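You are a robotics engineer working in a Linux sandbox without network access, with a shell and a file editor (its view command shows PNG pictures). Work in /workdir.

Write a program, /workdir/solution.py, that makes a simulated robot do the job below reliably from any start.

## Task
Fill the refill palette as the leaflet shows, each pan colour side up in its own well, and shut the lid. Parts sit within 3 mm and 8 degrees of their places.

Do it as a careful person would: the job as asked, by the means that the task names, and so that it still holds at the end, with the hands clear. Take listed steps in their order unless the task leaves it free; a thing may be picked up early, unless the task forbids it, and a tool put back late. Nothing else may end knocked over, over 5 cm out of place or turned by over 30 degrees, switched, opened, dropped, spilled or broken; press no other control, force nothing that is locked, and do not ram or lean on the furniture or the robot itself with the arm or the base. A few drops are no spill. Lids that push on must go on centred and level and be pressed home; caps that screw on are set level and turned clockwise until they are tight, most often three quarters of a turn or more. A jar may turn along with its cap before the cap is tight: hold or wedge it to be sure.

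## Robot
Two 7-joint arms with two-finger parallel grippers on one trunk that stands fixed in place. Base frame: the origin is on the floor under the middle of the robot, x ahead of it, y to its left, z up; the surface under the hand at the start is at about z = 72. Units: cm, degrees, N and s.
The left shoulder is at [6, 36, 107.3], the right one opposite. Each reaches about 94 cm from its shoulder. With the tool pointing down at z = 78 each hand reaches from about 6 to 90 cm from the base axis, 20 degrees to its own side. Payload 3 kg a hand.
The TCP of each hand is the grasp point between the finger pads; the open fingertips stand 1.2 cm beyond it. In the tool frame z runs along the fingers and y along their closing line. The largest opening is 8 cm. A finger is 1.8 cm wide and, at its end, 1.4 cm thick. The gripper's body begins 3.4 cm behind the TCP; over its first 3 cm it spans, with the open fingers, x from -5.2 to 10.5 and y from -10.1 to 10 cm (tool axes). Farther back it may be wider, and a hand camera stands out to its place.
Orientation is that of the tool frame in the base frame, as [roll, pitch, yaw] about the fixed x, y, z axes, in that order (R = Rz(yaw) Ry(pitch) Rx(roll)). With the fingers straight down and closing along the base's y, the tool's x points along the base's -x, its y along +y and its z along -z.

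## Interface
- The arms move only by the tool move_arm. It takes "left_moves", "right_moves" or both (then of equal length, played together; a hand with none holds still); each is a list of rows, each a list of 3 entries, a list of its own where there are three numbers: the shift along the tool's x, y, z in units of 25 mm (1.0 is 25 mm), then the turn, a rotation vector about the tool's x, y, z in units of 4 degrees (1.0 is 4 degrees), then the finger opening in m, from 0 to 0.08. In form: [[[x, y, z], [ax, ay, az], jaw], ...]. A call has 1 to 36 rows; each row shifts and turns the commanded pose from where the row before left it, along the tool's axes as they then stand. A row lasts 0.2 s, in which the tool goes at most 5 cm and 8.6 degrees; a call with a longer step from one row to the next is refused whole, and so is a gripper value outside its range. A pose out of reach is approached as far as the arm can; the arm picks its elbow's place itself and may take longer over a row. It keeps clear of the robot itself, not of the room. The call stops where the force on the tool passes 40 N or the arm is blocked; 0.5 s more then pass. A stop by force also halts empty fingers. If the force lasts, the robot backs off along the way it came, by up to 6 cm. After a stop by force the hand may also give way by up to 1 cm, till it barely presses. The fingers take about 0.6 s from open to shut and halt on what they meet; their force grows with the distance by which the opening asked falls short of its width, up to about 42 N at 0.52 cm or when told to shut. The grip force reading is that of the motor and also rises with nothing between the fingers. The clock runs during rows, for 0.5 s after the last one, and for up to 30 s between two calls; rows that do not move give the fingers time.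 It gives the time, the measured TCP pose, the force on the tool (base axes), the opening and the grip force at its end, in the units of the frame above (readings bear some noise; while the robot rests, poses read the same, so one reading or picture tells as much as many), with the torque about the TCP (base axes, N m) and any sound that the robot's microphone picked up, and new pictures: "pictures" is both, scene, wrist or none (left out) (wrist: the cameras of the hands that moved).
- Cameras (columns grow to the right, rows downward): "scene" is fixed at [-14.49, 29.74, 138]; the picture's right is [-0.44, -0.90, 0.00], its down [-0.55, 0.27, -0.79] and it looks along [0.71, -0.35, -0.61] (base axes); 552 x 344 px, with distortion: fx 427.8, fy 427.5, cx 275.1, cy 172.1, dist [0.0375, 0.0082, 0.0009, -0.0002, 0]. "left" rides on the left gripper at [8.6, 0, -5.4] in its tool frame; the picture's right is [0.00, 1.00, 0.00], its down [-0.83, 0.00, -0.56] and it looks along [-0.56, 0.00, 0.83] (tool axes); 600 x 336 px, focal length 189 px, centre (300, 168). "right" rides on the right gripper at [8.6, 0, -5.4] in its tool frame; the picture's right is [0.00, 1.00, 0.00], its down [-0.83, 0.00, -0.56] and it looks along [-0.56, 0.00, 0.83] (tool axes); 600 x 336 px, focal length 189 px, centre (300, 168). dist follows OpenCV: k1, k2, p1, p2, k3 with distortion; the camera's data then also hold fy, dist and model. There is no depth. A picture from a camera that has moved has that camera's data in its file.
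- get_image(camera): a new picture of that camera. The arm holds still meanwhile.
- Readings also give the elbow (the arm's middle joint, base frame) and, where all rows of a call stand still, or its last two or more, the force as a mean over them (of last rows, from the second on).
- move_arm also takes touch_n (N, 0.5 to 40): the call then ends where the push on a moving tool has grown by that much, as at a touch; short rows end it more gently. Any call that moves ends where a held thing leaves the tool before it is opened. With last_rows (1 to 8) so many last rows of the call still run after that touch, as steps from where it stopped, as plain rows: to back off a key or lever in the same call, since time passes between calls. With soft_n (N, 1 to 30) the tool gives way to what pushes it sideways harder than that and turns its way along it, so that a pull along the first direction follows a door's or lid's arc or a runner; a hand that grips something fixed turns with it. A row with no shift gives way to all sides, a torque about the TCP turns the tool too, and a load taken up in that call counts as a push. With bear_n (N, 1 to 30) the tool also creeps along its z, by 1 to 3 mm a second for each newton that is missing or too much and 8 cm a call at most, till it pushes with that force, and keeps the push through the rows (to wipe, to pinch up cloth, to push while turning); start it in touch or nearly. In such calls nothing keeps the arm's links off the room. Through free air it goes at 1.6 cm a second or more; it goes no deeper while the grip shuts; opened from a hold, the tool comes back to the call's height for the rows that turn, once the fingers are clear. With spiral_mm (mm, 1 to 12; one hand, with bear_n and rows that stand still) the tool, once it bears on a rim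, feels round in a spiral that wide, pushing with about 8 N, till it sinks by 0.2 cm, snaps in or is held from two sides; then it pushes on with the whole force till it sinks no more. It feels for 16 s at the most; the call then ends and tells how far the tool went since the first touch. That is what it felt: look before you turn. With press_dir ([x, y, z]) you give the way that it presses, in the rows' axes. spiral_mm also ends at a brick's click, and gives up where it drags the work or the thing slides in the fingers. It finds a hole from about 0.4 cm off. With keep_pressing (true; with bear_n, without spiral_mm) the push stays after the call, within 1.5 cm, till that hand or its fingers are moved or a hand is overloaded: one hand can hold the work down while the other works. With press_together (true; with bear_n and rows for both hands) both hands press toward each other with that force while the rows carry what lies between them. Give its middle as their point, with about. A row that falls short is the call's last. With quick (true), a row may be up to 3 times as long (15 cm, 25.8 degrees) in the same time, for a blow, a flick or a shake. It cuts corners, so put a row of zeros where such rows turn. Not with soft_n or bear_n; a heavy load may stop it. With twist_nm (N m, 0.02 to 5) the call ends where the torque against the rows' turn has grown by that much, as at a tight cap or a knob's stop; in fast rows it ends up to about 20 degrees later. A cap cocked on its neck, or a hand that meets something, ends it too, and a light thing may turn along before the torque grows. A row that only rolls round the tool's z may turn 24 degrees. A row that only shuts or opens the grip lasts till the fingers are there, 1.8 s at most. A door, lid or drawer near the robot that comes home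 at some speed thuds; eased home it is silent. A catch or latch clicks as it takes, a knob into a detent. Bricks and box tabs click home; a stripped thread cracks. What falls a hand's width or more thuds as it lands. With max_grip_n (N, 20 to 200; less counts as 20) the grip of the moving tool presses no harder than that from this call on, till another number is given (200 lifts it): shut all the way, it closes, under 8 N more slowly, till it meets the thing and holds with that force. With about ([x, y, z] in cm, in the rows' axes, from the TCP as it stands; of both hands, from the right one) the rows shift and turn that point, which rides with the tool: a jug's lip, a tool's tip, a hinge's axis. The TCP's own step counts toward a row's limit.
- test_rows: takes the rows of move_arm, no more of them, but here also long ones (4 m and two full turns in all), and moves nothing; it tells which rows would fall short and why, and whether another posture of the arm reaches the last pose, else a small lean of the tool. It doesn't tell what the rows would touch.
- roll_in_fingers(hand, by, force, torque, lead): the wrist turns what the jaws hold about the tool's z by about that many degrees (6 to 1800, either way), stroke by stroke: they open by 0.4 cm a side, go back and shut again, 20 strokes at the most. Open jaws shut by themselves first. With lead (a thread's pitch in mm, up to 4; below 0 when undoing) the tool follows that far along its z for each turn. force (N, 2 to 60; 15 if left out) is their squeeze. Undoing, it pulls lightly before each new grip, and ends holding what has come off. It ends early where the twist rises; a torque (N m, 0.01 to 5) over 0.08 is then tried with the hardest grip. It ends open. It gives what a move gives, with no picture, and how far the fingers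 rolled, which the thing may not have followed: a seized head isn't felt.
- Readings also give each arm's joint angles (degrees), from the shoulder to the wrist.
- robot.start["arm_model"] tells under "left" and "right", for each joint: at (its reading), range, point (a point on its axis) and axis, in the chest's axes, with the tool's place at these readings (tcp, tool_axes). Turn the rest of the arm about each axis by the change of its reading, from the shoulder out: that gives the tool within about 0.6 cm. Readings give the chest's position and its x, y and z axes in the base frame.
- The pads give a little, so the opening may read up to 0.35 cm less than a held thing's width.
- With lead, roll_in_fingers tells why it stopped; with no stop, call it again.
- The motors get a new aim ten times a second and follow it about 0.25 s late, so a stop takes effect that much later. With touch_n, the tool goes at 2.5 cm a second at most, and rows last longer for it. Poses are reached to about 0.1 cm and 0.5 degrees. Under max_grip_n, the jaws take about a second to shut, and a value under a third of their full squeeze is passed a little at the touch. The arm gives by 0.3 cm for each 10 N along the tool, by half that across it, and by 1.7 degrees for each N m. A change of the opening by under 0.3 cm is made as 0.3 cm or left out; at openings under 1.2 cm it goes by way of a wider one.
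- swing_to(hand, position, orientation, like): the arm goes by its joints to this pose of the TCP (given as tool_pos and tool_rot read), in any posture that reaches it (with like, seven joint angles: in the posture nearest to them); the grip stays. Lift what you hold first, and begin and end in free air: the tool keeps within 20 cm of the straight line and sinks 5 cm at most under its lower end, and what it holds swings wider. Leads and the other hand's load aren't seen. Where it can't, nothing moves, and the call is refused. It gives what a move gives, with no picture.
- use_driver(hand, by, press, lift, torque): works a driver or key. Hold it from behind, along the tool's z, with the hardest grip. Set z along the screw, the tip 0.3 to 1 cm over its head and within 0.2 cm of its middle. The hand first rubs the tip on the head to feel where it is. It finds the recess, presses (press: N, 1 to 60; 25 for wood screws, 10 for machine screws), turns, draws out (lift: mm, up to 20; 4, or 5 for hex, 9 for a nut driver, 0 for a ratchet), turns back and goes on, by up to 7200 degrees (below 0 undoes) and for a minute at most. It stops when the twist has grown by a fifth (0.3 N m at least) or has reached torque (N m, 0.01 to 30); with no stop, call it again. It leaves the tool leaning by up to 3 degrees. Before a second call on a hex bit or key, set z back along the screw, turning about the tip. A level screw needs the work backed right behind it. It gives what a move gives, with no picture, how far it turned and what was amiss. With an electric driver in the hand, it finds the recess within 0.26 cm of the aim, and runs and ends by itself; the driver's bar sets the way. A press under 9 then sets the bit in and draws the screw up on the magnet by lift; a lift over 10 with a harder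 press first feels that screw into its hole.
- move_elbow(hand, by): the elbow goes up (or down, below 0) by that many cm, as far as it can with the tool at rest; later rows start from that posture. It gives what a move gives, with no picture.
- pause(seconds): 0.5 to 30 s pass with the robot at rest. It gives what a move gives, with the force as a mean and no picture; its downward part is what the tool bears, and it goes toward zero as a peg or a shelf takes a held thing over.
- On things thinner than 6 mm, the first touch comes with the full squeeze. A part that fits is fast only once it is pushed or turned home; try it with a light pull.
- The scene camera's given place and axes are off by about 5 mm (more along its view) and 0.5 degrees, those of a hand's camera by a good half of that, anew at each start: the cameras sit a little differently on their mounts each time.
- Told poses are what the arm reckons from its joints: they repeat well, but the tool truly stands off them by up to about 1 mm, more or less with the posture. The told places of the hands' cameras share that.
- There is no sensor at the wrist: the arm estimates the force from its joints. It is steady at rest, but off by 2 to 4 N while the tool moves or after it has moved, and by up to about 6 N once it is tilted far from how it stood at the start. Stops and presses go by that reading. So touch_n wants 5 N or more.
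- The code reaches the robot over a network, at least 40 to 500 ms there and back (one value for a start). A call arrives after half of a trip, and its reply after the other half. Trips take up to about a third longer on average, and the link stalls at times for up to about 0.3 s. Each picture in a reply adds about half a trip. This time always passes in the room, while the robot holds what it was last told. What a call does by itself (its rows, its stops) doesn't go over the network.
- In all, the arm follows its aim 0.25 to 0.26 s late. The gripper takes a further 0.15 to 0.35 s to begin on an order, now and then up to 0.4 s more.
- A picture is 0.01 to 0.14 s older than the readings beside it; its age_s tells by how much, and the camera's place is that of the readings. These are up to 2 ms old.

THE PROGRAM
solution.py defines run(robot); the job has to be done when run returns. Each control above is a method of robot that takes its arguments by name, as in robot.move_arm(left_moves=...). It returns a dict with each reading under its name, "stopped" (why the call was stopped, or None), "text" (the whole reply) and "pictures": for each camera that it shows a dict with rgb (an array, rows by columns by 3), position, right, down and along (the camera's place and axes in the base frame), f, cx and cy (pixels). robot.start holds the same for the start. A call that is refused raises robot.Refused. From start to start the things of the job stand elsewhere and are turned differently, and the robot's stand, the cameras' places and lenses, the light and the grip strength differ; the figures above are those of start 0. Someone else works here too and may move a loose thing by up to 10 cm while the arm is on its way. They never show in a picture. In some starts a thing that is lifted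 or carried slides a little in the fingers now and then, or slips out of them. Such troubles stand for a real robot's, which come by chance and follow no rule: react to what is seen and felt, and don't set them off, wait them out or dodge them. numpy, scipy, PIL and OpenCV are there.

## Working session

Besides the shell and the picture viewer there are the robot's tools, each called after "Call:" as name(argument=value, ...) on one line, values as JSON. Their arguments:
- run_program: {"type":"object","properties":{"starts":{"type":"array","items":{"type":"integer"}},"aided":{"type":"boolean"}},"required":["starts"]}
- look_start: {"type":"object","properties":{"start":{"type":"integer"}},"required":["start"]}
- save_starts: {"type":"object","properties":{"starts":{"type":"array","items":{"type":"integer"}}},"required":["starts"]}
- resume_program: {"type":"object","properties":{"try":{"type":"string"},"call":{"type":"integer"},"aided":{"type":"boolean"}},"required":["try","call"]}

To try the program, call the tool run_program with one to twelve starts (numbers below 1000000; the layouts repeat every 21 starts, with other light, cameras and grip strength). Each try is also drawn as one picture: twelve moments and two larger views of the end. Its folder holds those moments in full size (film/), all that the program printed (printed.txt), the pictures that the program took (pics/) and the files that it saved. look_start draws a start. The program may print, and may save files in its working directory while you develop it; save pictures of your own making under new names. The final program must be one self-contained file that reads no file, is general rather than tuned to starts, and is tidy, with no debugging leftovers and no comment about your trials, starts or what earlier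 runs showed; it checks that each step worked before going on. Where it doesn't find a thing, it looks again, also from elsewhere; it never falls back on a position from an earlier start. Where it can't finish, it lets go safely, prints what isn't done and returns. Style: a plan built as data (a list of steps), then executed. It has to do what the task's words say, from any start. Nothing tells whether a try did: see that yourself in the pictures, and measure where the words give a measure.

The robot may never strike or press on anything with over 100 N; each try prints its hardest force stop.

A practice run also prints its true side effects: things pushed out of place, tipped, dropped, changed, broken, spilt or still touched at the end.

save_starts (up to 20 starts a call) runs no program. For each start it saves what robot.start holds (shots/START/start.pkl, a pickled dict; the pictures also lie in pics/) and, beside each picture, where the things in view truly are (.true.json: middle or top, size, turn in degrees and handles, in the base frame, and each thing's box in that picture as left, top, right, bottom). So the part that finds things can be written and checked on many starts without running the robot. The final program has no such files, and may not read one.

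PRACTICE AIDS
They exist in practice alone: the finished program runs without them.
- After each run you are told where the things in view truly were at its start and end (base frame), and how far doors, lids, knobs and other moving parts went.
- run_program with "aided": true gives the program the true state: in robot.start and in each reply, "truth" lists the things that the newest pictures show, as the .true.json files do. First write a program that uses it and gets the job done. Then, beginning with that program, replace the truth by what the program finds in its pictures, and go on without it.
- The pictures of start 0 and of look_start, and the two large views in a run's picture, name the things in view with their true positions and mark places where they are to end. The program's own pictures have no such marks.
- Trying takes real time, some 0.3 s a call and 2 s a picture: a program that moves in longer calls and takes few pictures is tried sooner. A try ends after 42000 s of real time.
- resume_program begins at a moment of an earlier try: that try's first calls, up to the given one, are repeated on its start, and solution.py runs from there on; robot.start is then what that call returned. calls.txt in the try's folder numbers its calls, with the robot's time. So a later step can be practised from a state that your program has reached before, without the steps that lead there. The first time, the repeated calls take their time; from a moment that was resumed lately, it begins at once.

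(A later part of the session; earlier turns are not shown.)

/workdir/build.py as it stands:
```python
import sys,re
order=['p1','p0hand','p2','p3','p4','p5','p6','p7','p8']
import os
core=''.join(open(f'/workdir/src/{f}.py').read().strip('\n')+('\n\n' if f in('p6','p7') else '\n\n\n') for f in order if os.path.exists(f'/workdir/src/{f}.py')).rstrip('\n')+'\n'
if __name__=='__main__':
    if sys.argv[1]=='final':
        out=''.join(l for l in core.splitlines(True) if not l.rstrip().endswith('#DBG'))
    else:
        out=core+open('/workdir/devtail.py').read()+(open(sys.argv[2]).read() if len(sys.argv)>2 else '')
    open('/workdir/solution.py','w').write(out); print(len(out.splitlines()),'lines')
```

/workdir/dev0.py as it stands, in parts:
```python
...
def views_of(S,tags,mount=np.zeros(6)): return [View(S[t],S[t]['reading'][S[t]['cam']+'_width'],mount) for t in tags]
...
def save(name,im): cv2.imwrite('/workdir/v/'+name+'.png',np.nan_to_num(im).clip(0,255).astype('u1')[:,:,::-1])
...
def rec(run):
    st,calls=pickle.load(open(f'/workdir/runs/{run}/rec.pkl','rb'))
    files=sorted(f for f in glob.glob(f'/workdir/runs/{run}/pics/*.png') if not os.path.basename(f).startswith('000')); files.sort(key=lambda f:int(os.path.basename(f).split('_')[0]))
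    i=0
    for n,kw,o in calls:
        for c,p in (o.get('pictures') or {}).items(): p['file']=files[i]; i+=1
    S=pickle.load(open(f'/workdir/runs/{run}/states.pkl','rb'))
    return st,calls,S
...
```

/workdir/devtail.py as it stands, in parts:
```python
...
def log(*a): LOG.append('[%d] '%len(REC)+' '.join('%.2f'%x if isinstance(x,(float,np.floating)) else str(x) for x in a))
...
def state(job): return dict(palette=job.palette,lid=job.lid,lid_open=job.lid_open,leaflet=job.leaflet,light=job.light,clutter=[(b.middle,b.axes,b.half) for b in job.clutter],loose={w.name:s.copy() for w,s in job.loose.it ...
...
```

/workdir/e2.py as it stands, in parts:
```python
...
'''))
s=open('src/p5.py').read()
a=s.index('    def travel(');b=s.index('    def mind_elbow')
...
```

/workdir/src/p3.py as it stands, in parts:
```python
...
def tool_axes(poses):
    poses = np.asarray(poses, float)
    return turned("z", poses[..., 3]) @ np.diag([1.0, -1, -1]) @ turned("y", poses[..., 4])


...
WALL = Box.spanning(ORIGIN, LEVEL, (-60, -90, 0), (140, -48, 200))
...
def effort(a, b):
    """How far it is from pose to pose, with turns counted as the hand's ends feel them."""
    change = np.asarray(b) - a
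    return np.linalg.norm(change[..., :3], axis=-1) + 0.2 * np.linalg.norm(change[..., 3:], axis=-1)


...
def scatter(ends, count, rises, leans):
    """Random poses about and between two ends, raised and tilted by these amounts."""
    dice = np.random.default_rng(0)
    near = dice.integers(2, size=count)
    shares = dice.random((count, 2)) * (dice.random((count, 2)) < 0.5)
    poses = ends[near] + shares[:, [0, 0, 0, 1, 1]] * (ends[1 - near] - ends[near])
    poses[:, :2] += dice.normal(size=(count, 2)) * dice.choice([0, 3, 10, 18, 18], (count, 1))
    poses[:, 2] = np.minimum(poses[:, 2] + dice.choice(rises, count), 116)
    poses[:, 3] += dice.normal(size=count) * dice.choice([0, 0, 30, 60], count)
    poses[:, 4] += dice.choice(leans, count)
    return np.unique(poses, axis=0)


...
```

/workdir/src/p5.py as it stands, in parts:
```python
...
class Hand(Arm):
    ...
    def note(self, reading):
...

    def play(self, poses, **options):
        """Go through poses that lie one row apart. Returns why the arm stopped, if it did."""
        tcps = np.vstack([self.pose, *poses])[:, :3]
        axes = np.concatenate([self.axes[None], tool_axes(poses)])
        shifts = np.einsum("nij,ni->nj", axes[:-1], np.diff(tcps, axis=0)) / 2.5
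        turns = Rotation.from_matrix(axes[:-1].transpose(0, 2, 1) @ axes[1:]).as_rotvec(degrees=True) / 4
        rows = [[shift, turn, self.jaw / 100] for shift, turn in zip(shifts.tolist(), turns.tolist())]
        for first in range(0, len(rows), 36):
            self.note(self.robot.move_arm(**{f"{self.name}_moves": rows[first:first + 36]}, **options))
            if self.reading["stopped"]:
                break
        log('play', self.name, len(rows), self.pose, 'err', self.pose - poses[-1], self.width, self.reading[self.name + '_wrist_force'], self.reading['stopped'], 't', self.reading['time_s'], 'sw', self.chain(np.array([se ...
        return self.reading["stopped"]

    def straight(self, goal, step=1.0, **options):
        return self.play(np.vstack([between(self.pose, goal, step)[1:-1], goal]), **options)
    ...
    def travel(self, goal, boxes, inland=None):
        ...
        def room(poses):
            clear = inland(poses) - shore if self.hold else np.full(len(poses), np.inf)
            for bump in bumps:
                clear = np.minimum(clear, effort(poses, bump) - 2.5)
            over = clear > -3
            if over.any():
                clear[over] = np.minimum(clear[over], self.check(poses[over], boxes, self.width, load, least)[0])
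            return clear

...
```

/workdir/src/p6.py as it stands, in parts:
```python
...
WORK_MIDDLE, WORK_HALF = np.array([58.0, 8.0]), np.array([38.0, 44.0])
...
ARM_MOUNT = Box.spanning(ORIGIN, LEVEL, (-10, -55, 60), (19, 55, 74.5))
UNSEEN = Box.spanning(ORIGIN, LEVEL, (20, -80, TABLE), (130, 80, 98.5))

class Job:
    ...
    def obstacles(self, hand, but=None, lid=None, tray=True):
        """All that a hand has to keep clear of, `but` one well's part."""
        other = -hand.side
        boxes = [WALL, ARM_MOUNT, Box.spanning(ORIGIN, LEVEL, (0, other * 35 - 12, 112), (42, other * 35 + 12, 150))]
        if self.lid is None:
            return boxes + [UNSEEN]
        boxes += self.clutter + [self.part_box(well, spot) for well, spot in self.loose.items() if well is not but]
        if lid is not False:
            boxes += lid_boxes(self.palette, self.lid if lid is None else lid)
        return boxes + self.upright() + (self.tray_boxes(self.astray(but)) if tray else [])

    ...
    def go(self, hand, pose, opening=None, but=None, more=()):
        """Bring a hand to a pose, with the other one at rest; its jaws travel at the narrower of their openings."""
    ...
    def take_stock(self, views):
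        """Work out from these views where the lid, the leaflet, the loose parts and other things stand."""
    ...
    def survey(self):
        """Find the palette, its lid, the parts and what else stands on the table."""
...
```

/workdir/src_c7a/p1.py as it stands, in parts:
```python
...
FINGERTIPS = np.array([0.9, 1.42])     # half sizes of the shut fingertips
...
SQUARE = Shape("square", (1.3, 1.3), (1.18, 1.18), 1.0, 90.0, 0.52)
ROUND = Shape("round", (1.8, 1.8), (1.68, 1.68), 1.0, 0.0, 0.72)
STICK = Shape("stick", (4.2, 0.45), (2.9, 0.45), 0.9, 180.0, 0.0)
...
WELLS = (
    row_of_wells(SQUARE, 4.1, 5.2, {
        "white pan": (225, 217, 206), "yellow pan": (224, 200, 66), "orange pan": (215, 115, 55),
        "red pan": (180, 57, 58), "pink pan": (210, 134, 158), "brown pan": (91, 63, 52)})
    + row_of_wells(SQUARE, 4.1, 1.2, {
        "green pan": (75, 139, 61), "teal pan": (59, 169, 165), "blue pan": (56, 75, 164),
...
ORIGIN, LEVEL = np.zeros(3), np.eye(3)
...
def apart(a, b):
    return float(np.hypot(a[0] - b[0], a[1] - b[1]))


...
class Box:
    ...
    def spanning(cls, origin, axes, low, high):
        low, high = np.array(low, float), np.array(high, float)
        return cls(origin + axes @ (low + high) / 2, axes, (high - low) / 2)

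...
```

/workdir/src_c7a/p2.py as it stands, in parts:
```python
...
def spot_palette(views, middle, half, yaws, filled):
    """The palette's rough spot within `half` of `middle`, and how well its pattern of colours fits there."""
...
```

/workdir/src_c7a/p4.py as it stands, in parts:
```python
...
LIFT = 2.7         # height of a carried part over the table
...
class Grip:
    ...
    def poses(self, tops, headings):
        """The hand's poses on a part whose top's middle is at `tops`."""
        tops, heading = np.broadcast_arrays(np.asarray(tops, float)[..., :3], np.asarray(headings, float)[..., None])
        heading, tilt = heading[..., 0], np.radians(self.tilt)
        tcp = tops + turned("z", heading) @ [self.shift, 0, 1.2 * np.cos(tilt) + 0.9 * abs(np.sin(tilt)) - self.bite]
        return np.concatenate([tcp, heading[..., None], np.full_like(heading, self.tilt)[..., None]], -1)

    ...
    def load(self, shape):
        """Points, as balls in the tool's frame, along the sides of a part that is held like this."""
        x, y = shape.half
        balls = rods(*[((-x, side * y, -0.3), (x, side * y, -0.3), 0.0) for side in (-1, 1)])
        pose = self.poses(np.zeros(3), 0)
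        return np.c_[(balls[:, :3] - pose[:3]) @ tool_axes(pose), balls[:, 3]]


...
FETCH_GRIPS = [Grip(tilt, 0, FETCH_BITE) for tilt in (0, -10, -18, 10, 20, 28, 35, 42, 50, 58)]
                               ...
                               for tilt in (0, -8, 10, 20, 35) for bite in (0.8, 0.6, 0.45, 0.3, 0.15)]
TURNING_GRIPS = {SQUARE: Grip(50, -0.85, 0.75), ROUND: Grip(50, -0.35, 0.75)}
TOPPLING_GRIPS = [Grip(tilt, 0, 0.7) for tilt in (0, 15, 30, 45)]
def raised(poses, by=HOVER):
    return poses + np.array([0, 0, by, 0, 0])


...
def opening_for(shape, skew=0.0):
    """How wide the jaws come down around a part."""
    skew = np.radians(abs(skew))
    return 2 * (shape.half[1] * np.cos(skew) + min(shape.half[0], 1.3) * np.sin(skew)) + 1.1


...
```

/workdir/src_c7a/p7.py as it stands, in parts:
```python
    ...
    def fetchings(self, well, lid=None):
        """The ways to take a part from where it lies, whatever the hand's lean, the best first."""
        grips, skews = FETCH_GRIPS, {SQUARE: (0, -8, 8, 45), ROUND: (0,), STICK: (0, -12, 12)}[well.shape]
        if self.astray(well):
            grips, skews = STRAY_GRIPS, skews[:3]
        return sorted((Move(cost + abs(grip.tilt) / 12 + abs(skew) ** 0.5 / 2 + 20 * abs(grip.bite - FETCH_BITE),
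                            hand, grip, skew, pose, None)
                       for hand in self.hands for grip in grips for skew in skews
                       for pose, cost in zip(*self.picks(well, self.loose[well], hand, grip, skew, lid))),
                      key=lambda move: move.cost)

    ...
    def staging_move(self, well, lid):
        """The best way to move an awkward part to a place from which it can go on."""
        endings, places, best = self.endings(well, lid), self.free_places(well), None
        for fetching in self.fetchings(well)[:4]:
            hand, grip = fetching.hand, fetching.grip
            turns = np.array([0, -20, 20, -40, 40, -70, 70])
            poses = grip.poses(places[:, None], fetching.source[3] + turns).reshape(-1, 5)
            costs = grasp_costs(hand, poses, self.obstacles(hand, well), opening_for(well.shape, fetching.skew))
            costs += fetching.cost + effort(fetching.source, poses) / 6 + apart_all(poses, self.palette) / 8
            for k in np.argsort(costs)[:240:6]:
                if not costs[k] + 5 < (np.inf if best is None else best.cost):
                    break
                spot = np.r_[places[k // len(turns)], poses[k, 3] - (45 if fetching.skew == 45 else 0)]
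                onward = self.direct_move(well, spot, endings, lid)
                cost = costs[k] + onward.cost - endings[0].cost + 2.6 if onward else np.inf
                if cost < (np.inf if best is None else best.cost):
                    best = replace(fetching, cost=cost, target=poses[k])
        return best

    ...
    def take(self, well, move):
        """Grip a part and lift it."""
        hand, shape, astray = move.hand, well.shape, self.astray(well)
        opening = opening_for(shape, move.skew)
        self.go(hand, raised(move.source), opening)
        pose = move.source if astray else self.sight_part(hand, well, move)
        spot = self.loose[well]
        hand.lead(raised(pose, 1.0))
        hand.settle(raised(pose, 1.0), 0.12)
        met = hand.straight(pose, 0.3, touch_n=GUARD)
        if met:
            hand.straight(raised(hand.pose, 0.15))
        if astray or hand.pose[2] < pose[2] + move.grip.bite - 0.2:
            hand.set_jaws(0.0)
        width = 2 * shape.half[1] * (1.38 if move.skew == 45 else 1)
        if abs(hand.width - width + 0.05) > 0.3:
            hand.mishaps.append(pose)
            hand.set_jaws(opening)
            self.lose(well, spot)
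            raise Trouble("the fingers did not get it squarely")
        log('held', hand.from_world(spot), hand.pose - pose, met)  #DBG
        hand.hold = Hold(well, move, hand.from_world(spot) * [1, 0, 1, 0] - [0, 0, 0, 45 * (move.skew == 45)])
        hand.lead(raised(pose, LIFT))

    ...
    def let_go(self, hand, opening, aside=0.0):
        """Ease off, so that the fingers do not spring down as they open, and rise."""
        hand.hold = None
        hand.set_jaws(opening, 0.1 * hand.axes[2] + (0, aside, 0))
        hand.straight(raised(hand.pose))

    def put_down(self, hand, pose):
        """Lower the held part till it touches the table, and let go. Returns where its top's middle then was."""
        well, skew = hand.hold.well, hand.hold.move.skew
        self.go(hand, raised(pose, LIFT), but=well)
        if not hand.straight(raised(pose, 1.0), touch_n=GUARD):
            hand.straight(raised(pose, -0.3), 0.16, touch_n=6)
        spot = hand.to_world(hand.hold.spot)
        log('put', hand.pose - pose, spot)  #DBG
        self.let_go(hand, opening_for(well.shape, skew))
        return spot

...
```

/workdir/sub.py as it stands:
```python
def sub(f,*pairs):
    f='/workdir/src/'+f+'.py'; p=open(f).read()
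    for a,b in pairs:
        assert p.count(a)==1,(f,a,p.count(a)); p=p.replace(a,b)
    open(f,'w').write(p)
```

View /workdir/v/a.png

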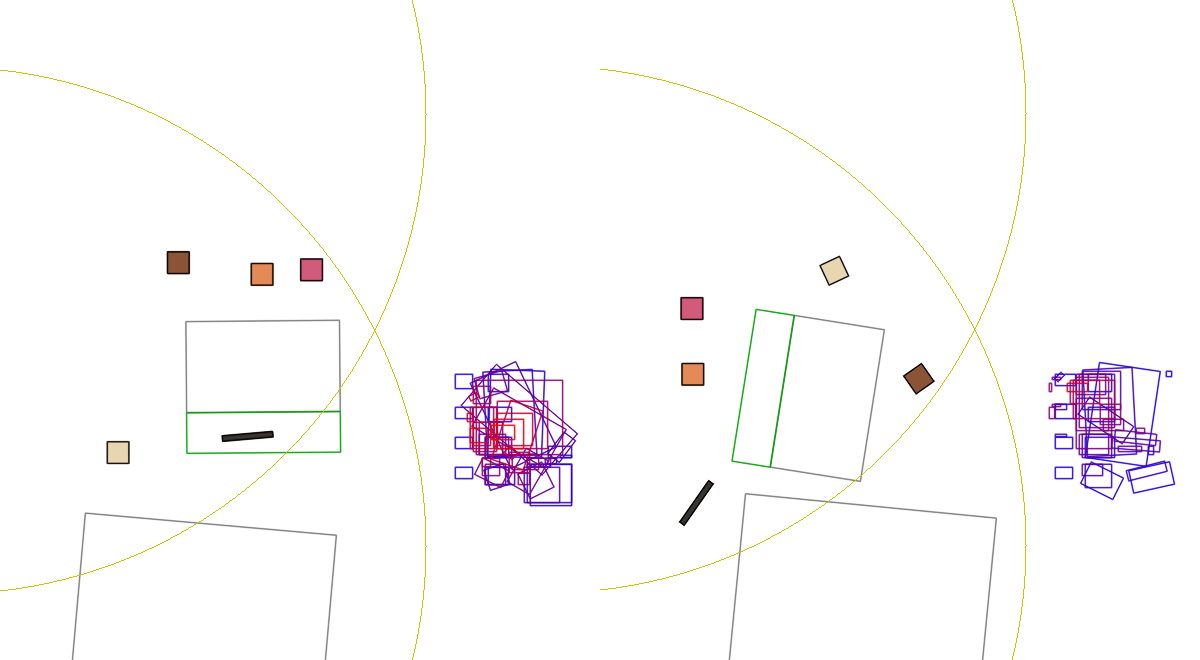

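```bash
cd /workdir && python - <<'E'
from dev0 import *
ims=[]
for r in ('018_start8','018_start10'):
    f=sorted(glob.glob(f'runs/{r}/film/*.png')); im=Image.open(f[0]).convert('RGB'); print(im.size); ims.append(np.array(im.resize((700,int(700*im.size[1]/im.size[0])))))
save('a',np.hstack(ims))
E
W=200 ./lg 018_start10 673 676 | cut -c1-250 | head -12; grep -n "def leaflet_box" -A12 src/p*.py; grep -n "def lid_pushes" -B1 -A16 src/p*.py; grep -n "def lid_box" -A14 src/p*.py
```

```text
(640, 400)
(640, 400)
[673] jaws 2.52 2.48 0.10 None [49.32 -18.76 82.87 210.1 15.3]
[673] way [[43.3, -17.1, 90.9, 178.9, 21.8], [10.3, -18.4, 82.8, 188.2, 16.7], [9.7, -16.7, 77.3, 138.8, 21.6], [31.0, -28.8, 77.3, 43.0, 50.0]] ends [3.96 0.77]
[675] play left 64 [25.6 -7.97 84.58 105.68 45.8] err [-5.4 20.78 7.24 62.68 -4.2] 2.48 [0.5, 0.0, 3.5] t 1313.50 sw -0.19 ey 12.32 twist 2.17 
[675] TROUBLE see every part in its well row 1 steps farther than a row can; nothing moved
[675] way [[25.6, -8.0, 84.6, 104.4, 17.0], [31.5, -9.1, 92.5, 105.0, 0.0], [46.3, -11.4, 91.1, 105.0, 0.0], [53.1, -12.6, 82.6, 105.0, 0.0]] ends [1.31 3.6]
[675] TROUBLE see every part in its well row 1 steps farther than a row can; nothing moved
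[675] way [[25.6, -8.0, 84.6, 104.4, 17.0], [31.5, -9.1, 92.5, 105.0, 0.0], [46.3, -11.4, 91.1, 105.0, 0.0], [53.1, -12.6, 82.6, 105.0, 0.0]] ends [1.31 3.6]
[675] TROUBLE see every part in its well row 1 steps farther than a row can; nothing moved
[675] way [[25.6, -8.0, 84.6, 104.4, 17.0], [31.5, -9.1, 92.5, 105.0, 0.0], [46.3, -11.4, 91.1, 105.0, 0.0], [53.1, -12.6, 82.6, 105.0, 0.0]] ends [1.31 3.6]
[675] TROUBLE see every part in its well row 1 steps farther than a row can; nothing moved
[675] STEP take the hands away
[675] way [[34.0, 35.0, 114.0, 180.0, 0.0]] ends [1.31 5.]
src/p1.py:209:def leaflet_box(foot, thickness):
src/p1.py-210-    return Box.spanning(foot[:3], leaflet_axes(foot[3]),
src/p1.py-211-                        (-LEAFLET_WIDTH / 2, 0, -thickness), (LEAFLET_WIDTH / 2, LEAFLET_LENGTH, 0))
src/p1.py-212-
src/p1.py-213-
src/p1.py-214-def apart_all(points, spot):
src/p1.py-215-    return np.linalg.norm(points[:, :2] - spot[:2], axis=1)
src/p1.py-187-
src/p1.py:188:def lid_pushes(palette, angles, heading):
src/p1.py-189-    """Poses at which shut fingertips that point down lead the lid through these angles."""
src/p1.py-190-    side = np.sign(angles[0] - angles[-1])    # 1 from behind the lid, -1 from before it
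src/p1.py-191-    rim = LID_LENGTH + LID_TAB
src/p1.py-192-    reach = np.interp(angles, (5, 35), (rim - 0.4, PUSH_RADIUS))    # the catch is pressed at the very edge
src/p1.py-193-    radii = np.c_[np.linspace(reach, rim, 24).T, np.tile((LID_LENGTH, rim), (len(angles), 1))]
src/p1.py-194-    depths = np.r_[np.full(24, LID_DEPTH), 0, 0.3]
src/p1.py-195-    cos, sin = np.cos(np.radians(angles))[:, None], np.sin(np.radians(angles))[:, None]
src/p1.py-196-    back, up = depths * sin - radii * cos, radii * sin + depths * cos
src/p1.py-197-    tip = np.minimum(up[:, :1], up[:, -2:-1]) if side < 0 else up[:, :1]
src/p1.py-198-    finger = np.abs(turned("z", heading - palette[3])[1, :2]) @ FINGERTIPS
src/p1.py-199-    y = TRAY[1] + side * (np.where(up >= tip, side * back, -np.inf).max(1) + finger)
src/p1.py-200-    tcps = to_world(at_height(palette, DECK), np.c_[0 * y, y, tip + 1.2])
src/p1.py-201-    return np.c_[tcps, np.full(len(y), heading), 0 * y]
src/p1.py-202-
src/p1.py-203-
src/p1.py-204-def leaflet_axes(yaw):
src/p1.py:176:def lid_box(palette, angle):
src/p1.py-177-    return Box.spanning(*lid_frame(palette, angle), (-TRAY[0], -LID_LENGTH, 0), (TRAY[0], 0, LID_DEPTH))
src/p1.py-178-
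src/p1.py-179-
src/p1.py:180:def lid_boxes(palette, angle):
src/p1.py-181-    """The pane, the four bars of its frame and the tab."""
src/p1.py-182-    frame, x, y, z = lid_frame(palette, angle), TRAY[0], -LID_LENGTH, LID_DEPTH
src/p1.py-183-    return [Box.spanning(*frame, low, high) for low, high in (
src/p1.py-184-        ((-x, y, z - 0.25), (x, 0, z)), ((-x, y, 0), (x, y + 0.4, z)), ((-x, -0.4, 0), (x, 0, z)),
src/p1.py-185-        ((-x, y, 0), (0.4 - x, 0, z)), ((x - 0.4, y, 0), (x, 0, z)), ((-1.7, y - LID_TAB, 0.3), (1.7, y, z)))]
src/p1.py-186-
src/p1.py-187-
src/p1.py-188-def lid_pushes(palette, angles, heading):
src/p1.py-189-    """Poses at which shut fingertips that point down lead the lid through these angles."""
src/p1.py-190-    side = np.sign(angles[0] - angles[-1])    # 1 from behind the lid, -1 from before it
src/p1.py-191-    rim = LID_LENGTH + LID_TAB
src/p1.py-192-    reach = np.interp(angles, (5, 35), (rim - 0.4, PUSH_RADIUS))    # the catch is pressed at the very edge
src/p1.py-193-    radii = np.c_[np.linspace(reach, rim, 24).T, np.tile((LID_LENGTH, rim), (len(angles), 1))]
src/p1.py-194-    depths = np.r_[np.full(24, LID_DEPTH), 0, 0.3]
```

View /workdir/v/a.png

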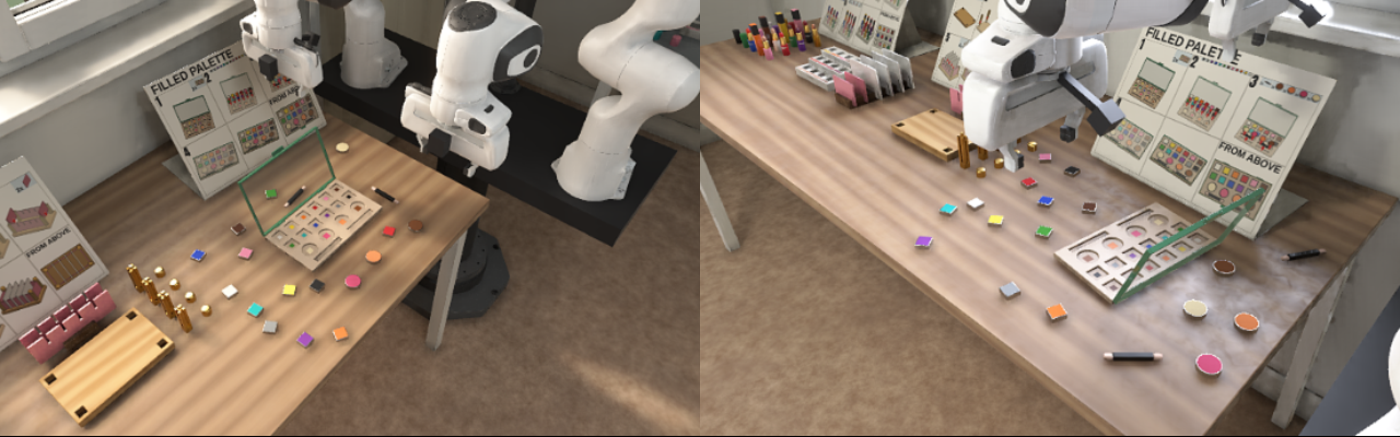

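```bash
cd /workdir && ls runs | tr '\n' ' '; ls v/*.pkl; cat vis0.py | head -30; for f in t5 t6 t7 t8 t9 t10; do echo "== $f"; head -c 420 $f.py; echo; done; sed -n 1,75p src/p1.py
```

```text
002_start5 003_start1 004_start1 005_start1 006_start0 006_start10 006_start2 006_start3 006_start4 006_start5 006_start6 006_start7 006_start8 006_start9 007_start1 007_start11 007_start12 007_start13 007_start14 007_start15 007_start16 007_start17 007_start18 007_start19 008_start0 008_start7 009_start0 009_start1 009_start2 009_start3 009_start4 009_start5 009_start6 009_start7 009_start8 009_start9 010_start18 011_start18 011_start3 012_start18 012_start7 013_start0 013_start18 014_start1 014_start3 014_start7 014_start9 015_start18 016_start2 017_start4 017_start5 017_start6 017_start8 018_start10 018_start11 018_start2 018_start8 v/cal.pkl
v/cal1.pkl
v/truth.pkl
v/world.pkl
v/worlds2.pkl
v/worlds3.pkl
import numpy as np, cv2, pickle
def proj(c,P):
    P=np.asarray(P,float); d=P-c['position']; z=d@c['along']; x=d@c['right']/z; y=d@c['down']/z
    if 'dist' in c:
        k1,k2,p1,p2,k3=c['dist']; r2=x*x+y*y; g=1+k1*r2+k2*r2*r2+k3*r2**3
        x,y=x*g+2*p1*x*y+p2*(r2+2*x*x), y*g+p1*(r2+2*y*y)+2*p2*x*y
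    return np.stack([c['cx']+c['f']*x,c['cy']+c.get('fy',c['f'])*y],-1),z
def ortho(c,ctr,yaw,z,w,h,res,off=-0.5):
    u=(np.arange(int(w/res))+.5)*res-w/2; v=h/2-(np.arange(int(h/res))+.5)*res
    U,V=np.meshgrid(u,v); a=np.radians(yaw)
    P=np.stack([ctr[0]+U*np.cos(a)-V*np.sin(a),ctr[1]+U*np.sin(a)+V*np.cos(a),np.full_like(U,z)],-1)
    uv,zz=proj(c,P); uv=uv+off; uv[zz<1]=-99
    return cv2.remap(c['rgb'],uv[...,0].astype('f4'),uv[...,1].astype('f4'),cv2.INTER_CUBIC)
def ray(c,u,v):
    d=c['along']+c['right']*(u-c['cx'])/c['f']+c['down']*(v-c['cy'])/c['f']; return d/np.linalg.norm(d)
def tri(obs):
    A=np.zeros((3,3));b=np.zeros(3)
    for c,u,v in obs:
        d=ray(c,u,v);M=np.eye(3)-np.outer(d,d);A+=M;b+=M@c['position']
    X=np.linalg.solve(A,b); return X,[np.round(proj(c,X)[0]-(u,v),1) for c,u,v in obs]
def load(run): return {s['tag']:s for s in pickle.load(open(f'runs/{run}/shots.pkl','rb'))}
def mont(S,tags,n,k,box=(0,0,600,336)):
    ims=[cv2.resize(S[t]['rgb'][box[1]:box[3],box[0]:box[2],::-1],None,fx=k,fy=k,interpolation=cv2.INTER_CUBIC) for t in tags]
    while len(ims)%n: ims.append(ims[0]*0)
    return np.vstack([np.hstack(ims[i:i+n]) for i in range(0,len(ims),n)])
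def survey(k):
    import os
    for r in ('006','007'):
        if os.path.exists(f'runs/{r}_start{k}/shots.pkl'): return load(f'{r}_start{k}')
== t5
from dev0 import *
D=[]
for f in sorted(glob.glob('runs/0*/rec.pkl')):
    st,calls=pickle.load(open(f,'rb'))
    class R: start=st
    H={n:Hand(n,R) for n in ('left','right')}
    for n,kw,o in calls:
        if n!='move_arm': continue
        h=H['left' if 'left_moves' in kw else 'right']; old=h.pose; h.note(o)
        if effort(old,h.pose)<3: continue
        q=o[h.name+'_joint angles']; P,A,t=fk(st['arm_model'][
== t6
from dev0 import *
def chain(model,q):
    """batch FK: q (n,7) -> points, axes, tcp, tool axes"""
    n=len(q); P=np.tile(np.array(model['point'],float),(n,1,1)); A=np.tile(unit(np.array(model['axis'],float)),(n,1,1)); t=np.tile(np.array(model['tcp'],float),(n,1))
    P=np.concatenate([P,t[:,None]],1)
    for i in range(7):
        R=Rotation.from_rotvec(A[:,i]*(q[:,i]-model['at'][i])[:,None],degrees=True).as_matrix
== t7
from dev0 import *
F=fits('010_start18')
seen=set(); CASES=[]
for c,sh,sp,q,g in F:
    v=pic('010_start18',c)
    w=v.reading[v.cam+'_width']; z=v.reading[v.cam+'_tool_pos'][2]
    key=(round(sp[0]),round(sp[1]),round(z),round(w))
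    if key in seen or c in(194,198,202): continue
    seen.add(key); held=abs(w-2*sh.half[1])<0.25
    CASES.append((c,sh,sp,pic('010_start18',c,1.2 if held else 0),held))
def face_edge(fa
== t8
from dev0 import *
exec(open('v/oldway.py').read())
W=pickle.load(open('v/worlds3.pkl','rb')); rng=np.random.default_rng(0)
for k in map(int,sys.argv[1:]):
    job=world_job(W[k]); R=[]
    for well in WELLS[::2]:
        if well not in job.loose: continue
        m=job.direct_move(well,job.loose[well],job.seatings(well))
        if not m: continue
        h=m.hand; V=job.vantages(h,job.palette,(17,21))
        for a
== t9
from dev0 import *
def triangulate(views, spots):
    rays=unit(spots[:,:3]-[v.position for v in views])
    across=np.eye(3)-rays[:,:,None]*rays[:,None]
    p=np.linalg.solve(across.sum(0),(across@spots[:,:3,None]).sum(0))[:,0]
    return p,np.linalg.norm((across@(spots[:,:3]-p)[...,None])[...,0],axis=1)
cases=[('012_start18',range(67,75),[69.09,-2.65,73,20]),('012_start18',range(91,98),[59.62,-13.87,73.65,0]),('012
== t10
from dev0 import *
def show(run,cs,wells):
    st,calls,S=rec(run); pal=S[min(k for k in S if k>=cs[-1])][1]['palette']; vs=[pic(run,c) for c in cs]
    print(run,cs,[to_local(pal,v.position).round(0).tolist() for v in vs])
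    for w in wells:
        top=spot_in(pal,w.place,FLOOR+w.shape.height); t=time.time()
        s,hi,f=fit_askew(vs,w.shape,top)
        print('  %-8s'%w.name[:8],to_local(top,s),'yaw %.1f hi %.2
"""Fill the refill palette and shut its lid.

Units are cm and degrees. A "spot" is (x, y, z, yaw) of a thing. The palette's
own frame has its origin in the middle of the tray and +y toward the hinge.
"""
import copy
from collections import Counter
from dataclasses import dataclass, replace
from functools import partial
from itertools import product

import cv2
import numpy as np
from scipy import ndimage
from scipy.optimize import least_squares, linear_sum_assignment
from scipy.sparse import csr_matrix
from scipy.sparse.csgraph import dijkstra
from scipy.spatial import ConvexHull
from scipy.spatial.transform import Rotation

# ------------------------------------------------------------------ the things

TABLE = 72.0
FLOOR = TABLE + 0.65                   # floor of the wells
DECK = TABLE + 1.15                    # top of the tray
TRAY = np.array([12.8, 7.6])           # half sizes of the tray
TRAY_COLOUR = np.array([192.0, 171.0, 150.0])
STICK_COLOUR = (55, 52, 49)
TIN_COLOUR = np.array([150.0, 148.0, 142.0])    # a pan's underside, where it does not glint
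TABLE_SHADE = 0.75                     # brightness of the table against the tray
LID_LENGTH, LID_DEPTH, LID_TAB = 15.2, 0.9, 0.9
PUSH_RADIUS = 13.8                     # from the hinge to where the fingertips push the lid
FINGERTIPS = np.array([0.9, 1.42])     # half sizes of the shut fingertips
LEAFLET_WIDTH, LEAFLET_LENGTH, LEAFLET_LEAN = 42.0, 30.0, 30.0


@dataclass(frozen=True)
class Shape:
    name: str
    half: tuple       # half length and half width
    face: tuple       # the same for its plain face
    height: float
    period: float     # the turn after which it looks the same; 0 for any
    chip: float       # half size of the colour chip in its well


SQUARE = Shape("square", (1.3, 1.3), (1.18, 1.18), 1.0, 90.0, 0.52)
ROUND = Shape("round", (1.8, 1.8), (1.68, 1.68), 1.0, 0.0, 0.72)
STICK = Shape("stick", (4.2, 0.45), (2.9, 0.45), 0.9, 180.0, 0.0)


@dataclass(frozen=True)
class Well:
    name: str
    shape: Shape
    place: tuple
    colour: tuple


def row_of_wells(shape, pitch, y, colours):
    middle = (len(colours) - 1) / 2
    return [Well(name, shape, ((i - middle) * pitch, y), colour)
            for i, (name, colour) in enumerate(colours.items())]


# The leaflet's layout, in the leaflet's order of work.
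WELLS = (
    row_of_wells(SQUARE, 4.1, 5.2, {
        "white pan": (225, 217, 206), "yellow pan": (224, 200, 66), "orange pan": (215, 115, 55),
        "red pan": (180, 57, 58), "pink pan": (210, 134, 158), "brown pan": (91, 63, 52)})
    + row_of_wells(SQUARE, 4.1, 1.2, {
        "green pan": (75, 139, 61), "teal pan": (59, 169, 165), "blue pan": (56, 75, 164),
        "purple pan": (121, 66, 140), "grey pan": (139, 137, 134), "black pan": (51, 49, 46)})
    + row_of_wells(STICK, 11.6, -6.2, {"first applicator": STICK_COLOUR, "second applicator": STICK_COLOUR})
    + row_of_wells(ROUND, 5.8, -3.0, {
```

```bash
cd /workdir && grep -l worlds3 *.py; python - <<'E'
from dev0 import *
W=pickle.load(open('v/worlds3.pkl','rb'))
for k,w in W.items():
    print(k,len(w['loose']),w['palette'].round(0),None if w['leaflet'] is None else w['leaflet'].round(0),[ (n[:3],s[[0,1,3]].round(0).tolist()) for n,s in w['loose'].items() if 'appl' in n],[x.name for x in WELLS if x.name not in w['loose']])
E
sed -n 1,60p t4.py | cut -c1-220; cat t13.py | cut -c1-250 | head -20
```

```text
t4.py
t8.py
0 18 [ 53.  -4.  73. 106.] [  46.  -26.   72. -175.] [('fir', [26.0, 9.0, 100.0]), ('sec', [39.0, 18.0, 25.0])] []
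1 18 [ 54.   1.  73. 177.] [  51.  -26.   72. -170.] [('fir', [37.0, -11.0, 85.0]), ('sec', [28.0, 6.0, 15.0])] []
2 18 [ 50.  -8.  73. 180.] [  44.  -31.   72. -169.] [('fir', [32.0, -12.0, 90.0]), ('sec', [42.0, 5.0, 0.0])] []
3 18 [ 56.   4.  73. 250.] [  58.  -30.   72. -184.] [('fir', [36.0, -20.0, 80.0]), ('sec', [27.0, -9.0, 170.0])] []
4 18 [ 47. -13.  73. 274.] [  58.  -33.   72. -186.] [('fir', [41.0, 15.0, 125.0]), ('sec', [33.0, -9.0, 55.0])] []
6 18 [ 51. -11.  73.  34.] [  46.  -27.   72. -177.] [('fir', [23.0, 3.0, 95.0]), ('sec', [33.0, -2.0, 85.0])] []
7 18 [ 58.  14.  73. 320.] [  84.   -4.   72. -131.] [('fir', [39.0, 5.0, 145.0]), ('sec', [45.0, -2.0, 35.0])] []
9 18 [ 52.   2.  73. 176.] [  54.  -27.   72. -192.] [('fir', [41.0, 19.0, 30.0]), ('sec', [33.0, 14.0, 65.0])] []
from dev0 import *
W=pickle.load(open('v/worlds3.pkl','rb'))
for k in map(int,sys.argv[1:]):
    job=world_job(W[k]); t=time.time(); line=[]
    for well in WELLS:
        if well not in job.loose: continue
        s=job.seatings(well); m=job.direct_move(well,job.loose[well],s)
        tag=well.name[:4]
        if not s: line.append(tag+':NOSEAT')
        elif m: line.append(m.hand.name[0]+('%d'%m.grip.tilt if m.grip.tilt else '')+('s' if m.grip.shift else '')); job.active=m.hand
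        else:
            f=job.fetchings(well); loc=to_local(job.palette,job.loose[well])[:2].round(0)
            if f:
                m=job.staging_move(well,job.lid)
                line.append('[%s%s F%s t%d k%d]'%(tag,loc,m.hand.name[0],m.grip.tilt,m.skew) if m else '[%s NOSTAGE]'%tag)
            else:
                ok=[(a,[(g.hand.name[0],g.grip.tilt,g.skew) for g in job.fetchings(well,a)[:1]]) for a in (90,75,60,30)]
                line.append('<%s%s %s>'%(tag,loc,next((o for o in ok if o[1]),'NONE')))
        del job.loose[well]; job.seated.add(well)
    print(k,' '.join(line),'%.0fs'%(time.time()-t),flush=True)
from dev0 import *
from t11 import job_at
from scipy.sparse import coo_matrix
from scipy.sparse.csgraph import dijkstra
def cases(runs):
    for run in runs:
        L=open(f'runs/{run}/log.txt').read().splitlines(); lid=None; held=False; moved={}
        for l in L:
            c=int(l[1:l.index(']')]) if l[:1]=='[' and l[1].isdigit() else None
            if ' STEP ' in l: moved={}; lid=None
            if ' lid now ' in l: lid=float(l.split()[-1])
            if ' SEAT ' in l or ' STAGE ' in l:
                g=Grip(*map(float,re.search(r'tilt=(\S+), shift=(\S+), bite=(\S+)\)',l).groups())); w=WN[l.split()[2]]; h=' right ' in l
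                a,b=[np.array(x.split(),float) for x in re.findall(r'\[([-\d. ]+)\]',l)[1:3]]; kind=l.split()[1]
            if re.match(r'\[\d+\] held \[',l): held=True
            elif held and ' way ' in l:
                way=np.array(eval(l.split(' way ')[1])); held=False
                if way[:,2].max()>80:
                    job=job_at(run,c); job.lid=lid or job.lid; job.loose.update(moved)
                    yield run,c,job,job.hands[h],w,g,a,b,way
```

```bash
cd /workdir && cat > e3.py <<'E'
from sub import sub
sub('p4',
('''    skew = np.radians(abs(skew))
    return 2 * (shape.half[1] * np.cos(skew) + min(shape.half[0], 1.3) * np.sin(skew)) + 1.1
''','''    cos, sin = np.cos(np.radians(skew)), abs(np.sin(np.radians(skew)))
    return 2 * min(shape.half[1] * cos + shape.half[0] * sin, (shape.half[1] + FINGERTIPS[0] * sin) / cos) + 1.1
'''),
('''TURNING_GRIPS =''','''DIAGONAL = 45      # the skew at which a square pan is held by two corners; other skewed parts turn as the jaws shut
SKEWS = {SQUARE: (0, -8, 8, DIAGONAL), ROUND: (0,), STICK: (0, -12, 12, -28, 28, -42, 42, -55, 55, -64, 64)}
TURNING_GRIPS ='''))
sub('p7',
('''        grips, skews = FETCH_GRIPS, {SQUARE: (0, -8, 8, 45), ROUND: (0,), STICK: (0, -12, 12)}[well.shape]
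''','''        grips, skews = FETCH_GRIPS, SKEWS[well.shape]
'''),
('''poses[k, 3] - (45 if fetching.skew == 45 else 0)]''','''poses[k, 3] - DIAGONAL * (fetching.skew == DIAGONAL)]'''),
('''        width = 2 * shape.half[1] * (1.38 if move.skew == 45 else 1)
''','''        diagonal = move.skew == DIAGONAL
        width = 2 * shape.half[1] * (1.38 if diagonal else 1)
'''),
('''[0, 0, 0, 45 * (move.skew == 45)])''','''[0, 0, 0, DIAGONAL * diagonal])'''),
('''        self.let_go(hand, opening_for(well.shape, skew))
''','''        self.let_go(hand, hand.width + 1.1)
'''),
('''        well, skew = hand.hold.well, hand.hold.move.skew
        self.go(hand, raised(pose, LIFT), but=well)
''','''        self.go(hand, raised(pose, LIFT), but=hand.hold.well)
'''))
sub('p3',('''    poses[:, 2] = np.minimum(poses[:, 2] + dice.choice(rises, count), 116)
''','''    poses[:, 0] = np.maximum(poses[:, 0], 22)    # not in among the robot's own parts
    poses[:, 2] = np.minimum(poses[:, 2] + dice.choice(rises, count), 116)
'''))
sub('p1',('from scipy.spatial.transform import Rotation','from scipy.spatial.transform import Rotation, Slerp'))
s=open('src/p5.py').read()
a=s.index('    def play(');b=s.index("        log('play'")
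s=s[:a]+'''    def rows_through(self, poses):
        """The rows that lead through these poses; the step to the first one is parted if it is long."""
        turn = Rotation.from_matrix([self.axes, tool_axes(poses[0])])
        size = max(np.degrees((turn[0].inv() * turn[1]).magnitude()) / 8.4, np.linalg.norm((poses[0] - self.pose)[:3]) / 4.9)
        shares = np.arange(int(size) + 1) / (int(size) + 1)
        tcps = np.vstack([self.pose + shares[:, None] * (poses[0] - self.pose), poses])[:, :3]
        axes = np.concatenate([Slerp((0, 1), turn)(shares).as_matrix(), tool_axes(poses)])
        shifts = np.einsum("nij,ni->nj", axes[:-1], np.diff(tcps, axis=0)) / 2.5
        turns = Rotation.from_matrix(axes[:-1].transpose(0, 2, 1) @ axes[1:]).as_rotvec(degrees=True) / 4
        return [[shift, turn, self.jaw / 100] for shift, turn in zip(shifts.tolist(), turns.tolist())]

    def play(self, poses, **options):
        """Go through poses that lie one row apart. Returns why the arm stopped, if it did."""
        stopped = None
        for first in range(0, len(poses), 30):
            part = poses[first:first + 30]
            self.note(self.robot.move_arm(**{f"{self.name}_moves": self.rows_through(part)[:36]}, **options))
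            stopped = self.reading["stopped"] or ("it fell short" if effort(self.pose, part[-1]) > 2.5 else None)
            if stopped:
                break
'''+s[b:].replace("len(rows)","len(poses)",1).replace('''        return self.reading["stopped"]

    def straight''','''        return stopped

    def straight''',1)
open('src/p5.py','w').write(s)
sub('p6',('''        boxes = [WALL, ARM_MOUNT, Box.spanning(ORIGIN, LEVEL, (0, other * 35 - 12, 112), (42, other * 35 + 12, 150))]
''','''        boxes = [WALL, ARM_MOUNT] + [Box.spanning((0, other * 35, 0), LEVEL, low, high) for low, high in RESTING_ARM]
'''),
('''UNSEEN = ''','''RESTING_ARM = [((-5, -12, 74), (17, 12, 112)), ((0, -12, 112), (42, 12, 150))]
UNSEEN = '''))
E
python e3.py; grep -n "def spanning" -A5 src/p1.py
cat > mkworlds.py <<'E'
from dev0 import *
W={}
for k in range(20):
    fs=sorted(f for f in glob.glob(f'runs/0*_start{k}/states.pkl') if f.split('/')[1]>='013')
    if fs:
        S=pickle.load(open(fs[-1],'rb')); W[k]=next(s for c,(aim,s) in sorted(S.items()) if aim.startswith('set the')); W[k]['run']=fs[-1].split('/')[1]
    else:
        S=survey(k); vs=views_of(S,[t for t in S if re.match(r's\d',t)])
        class R: start=pickle.load(open('runs/018_start2/rec.pkl','rb'))[0]
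        job=Job(R); p,fit=spot_palette(vs,WORK_MIDDLE,WORK_HALF-12,range(0,360,3),set()); job.palette=spot_palette(vs,p,(1,1),p[3]+np.arange(-2,2.1,.5),set())[0]
        job.take_stock(vs); W[k]=state(job); W[k]['run']='018_start2'
    w=W[k]; print(k,len(w['loose']),w['palette'].round(0),round(w['lid']),None if w['leaflet'] is None else w['leaflet'].round(0),[x.name for x in WELLS if x.name not in w['loose']],flush=True)
pickle.dump(W,open('v/worlds4.pkl','wb'))
E
python mkworlds.py
```

```text
153:    def spanning(cls, origin, axes, low, high):
154-        low, high = np.array(low, float), np.array(high, float)
155-        return cls(origin + axes @ (low + high) / 2, axes, (high - low) / 2)
156-
157-    @classmethod
158-    def standing(cls, spot, half):
0 18 [ 53.  -4.  73. 106.] 112 [  46.  -26.   72. -175.] []
1 18 [ 54.   1.  73. 177.] 112 [  51.  -26.   72. -170.] []
2 18 [ 50.  -8.  73. 180.] 112 [  44.  -31.   72. -169.] []
3 18 [ 56.   4.  73. 249.] 112 [  58.  -30.   72. -184.] []
4 18 [ 47. -13.  73. 274.] 112 [  58.  -33.   72. -186.] []
5 18 [ 56.  -8.  73. 190.] 112 [  53.  -31.   72. -183.] []
6 18 [ 51. -11.  73.  33.] 112 [  45.  -27.   72. -176.] []
7 18 [ 58.  14.  73. 320.] 112 [  84.   -4.   72. -131.] []
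8 18 [ 58.  -6.  73. 179.] 112 [  50.  -32.   72. -185.] []
9 18 [ 52.   2.  73. 176.] 112 [  54.  -27.   72. -192.] []
10 18 [ 53. -11.  73.  80.] 112 [  60.  -29.   72. -186.] []
11 18 [ 51.   1.  73. 180.] 112 [  48.  -23.   72. -187.] []
12 18 [ 50.  -3.  73. 190.] 112 [  46.  -22.   72. -180.] []
13 18 [ 52.  -7.  73. 182.] 112 [  60.  -28.   72. -175.] []
14 18 [ 63.   6.  73. 230.] 110 [  91.   -2.   72. -151.] []
15 18 [ 47.  -2.  73. 190.] 111 [  55.  -25.   72. -175.] []
16 18 [ 47.  -2.  73. 178.] 112 [  48.  -25.   72. -184.] []
17 18 [ 49.  -0.  73. 185.] 112 [  53.  -28.   72. -174.] []Traceback (most recent call last):
  File "/workdir/mkworlds.py", line 6, in <module>
    S=pickle.load(open(fs[-1],'rb')); W[k]=next(s for c,(aim,s) in sorted(S.items()) if aim.startswith('set the')); W[k]['run']=fs[-1].split('/')[1]
                                           ~~~~^^^^^^^^^^^^^^^^^^^^^^^^^^^^^^^^^^^^^^^^^^^^^^^^^^^^^^^^^^^^^^^^^^^
StopIteration
```

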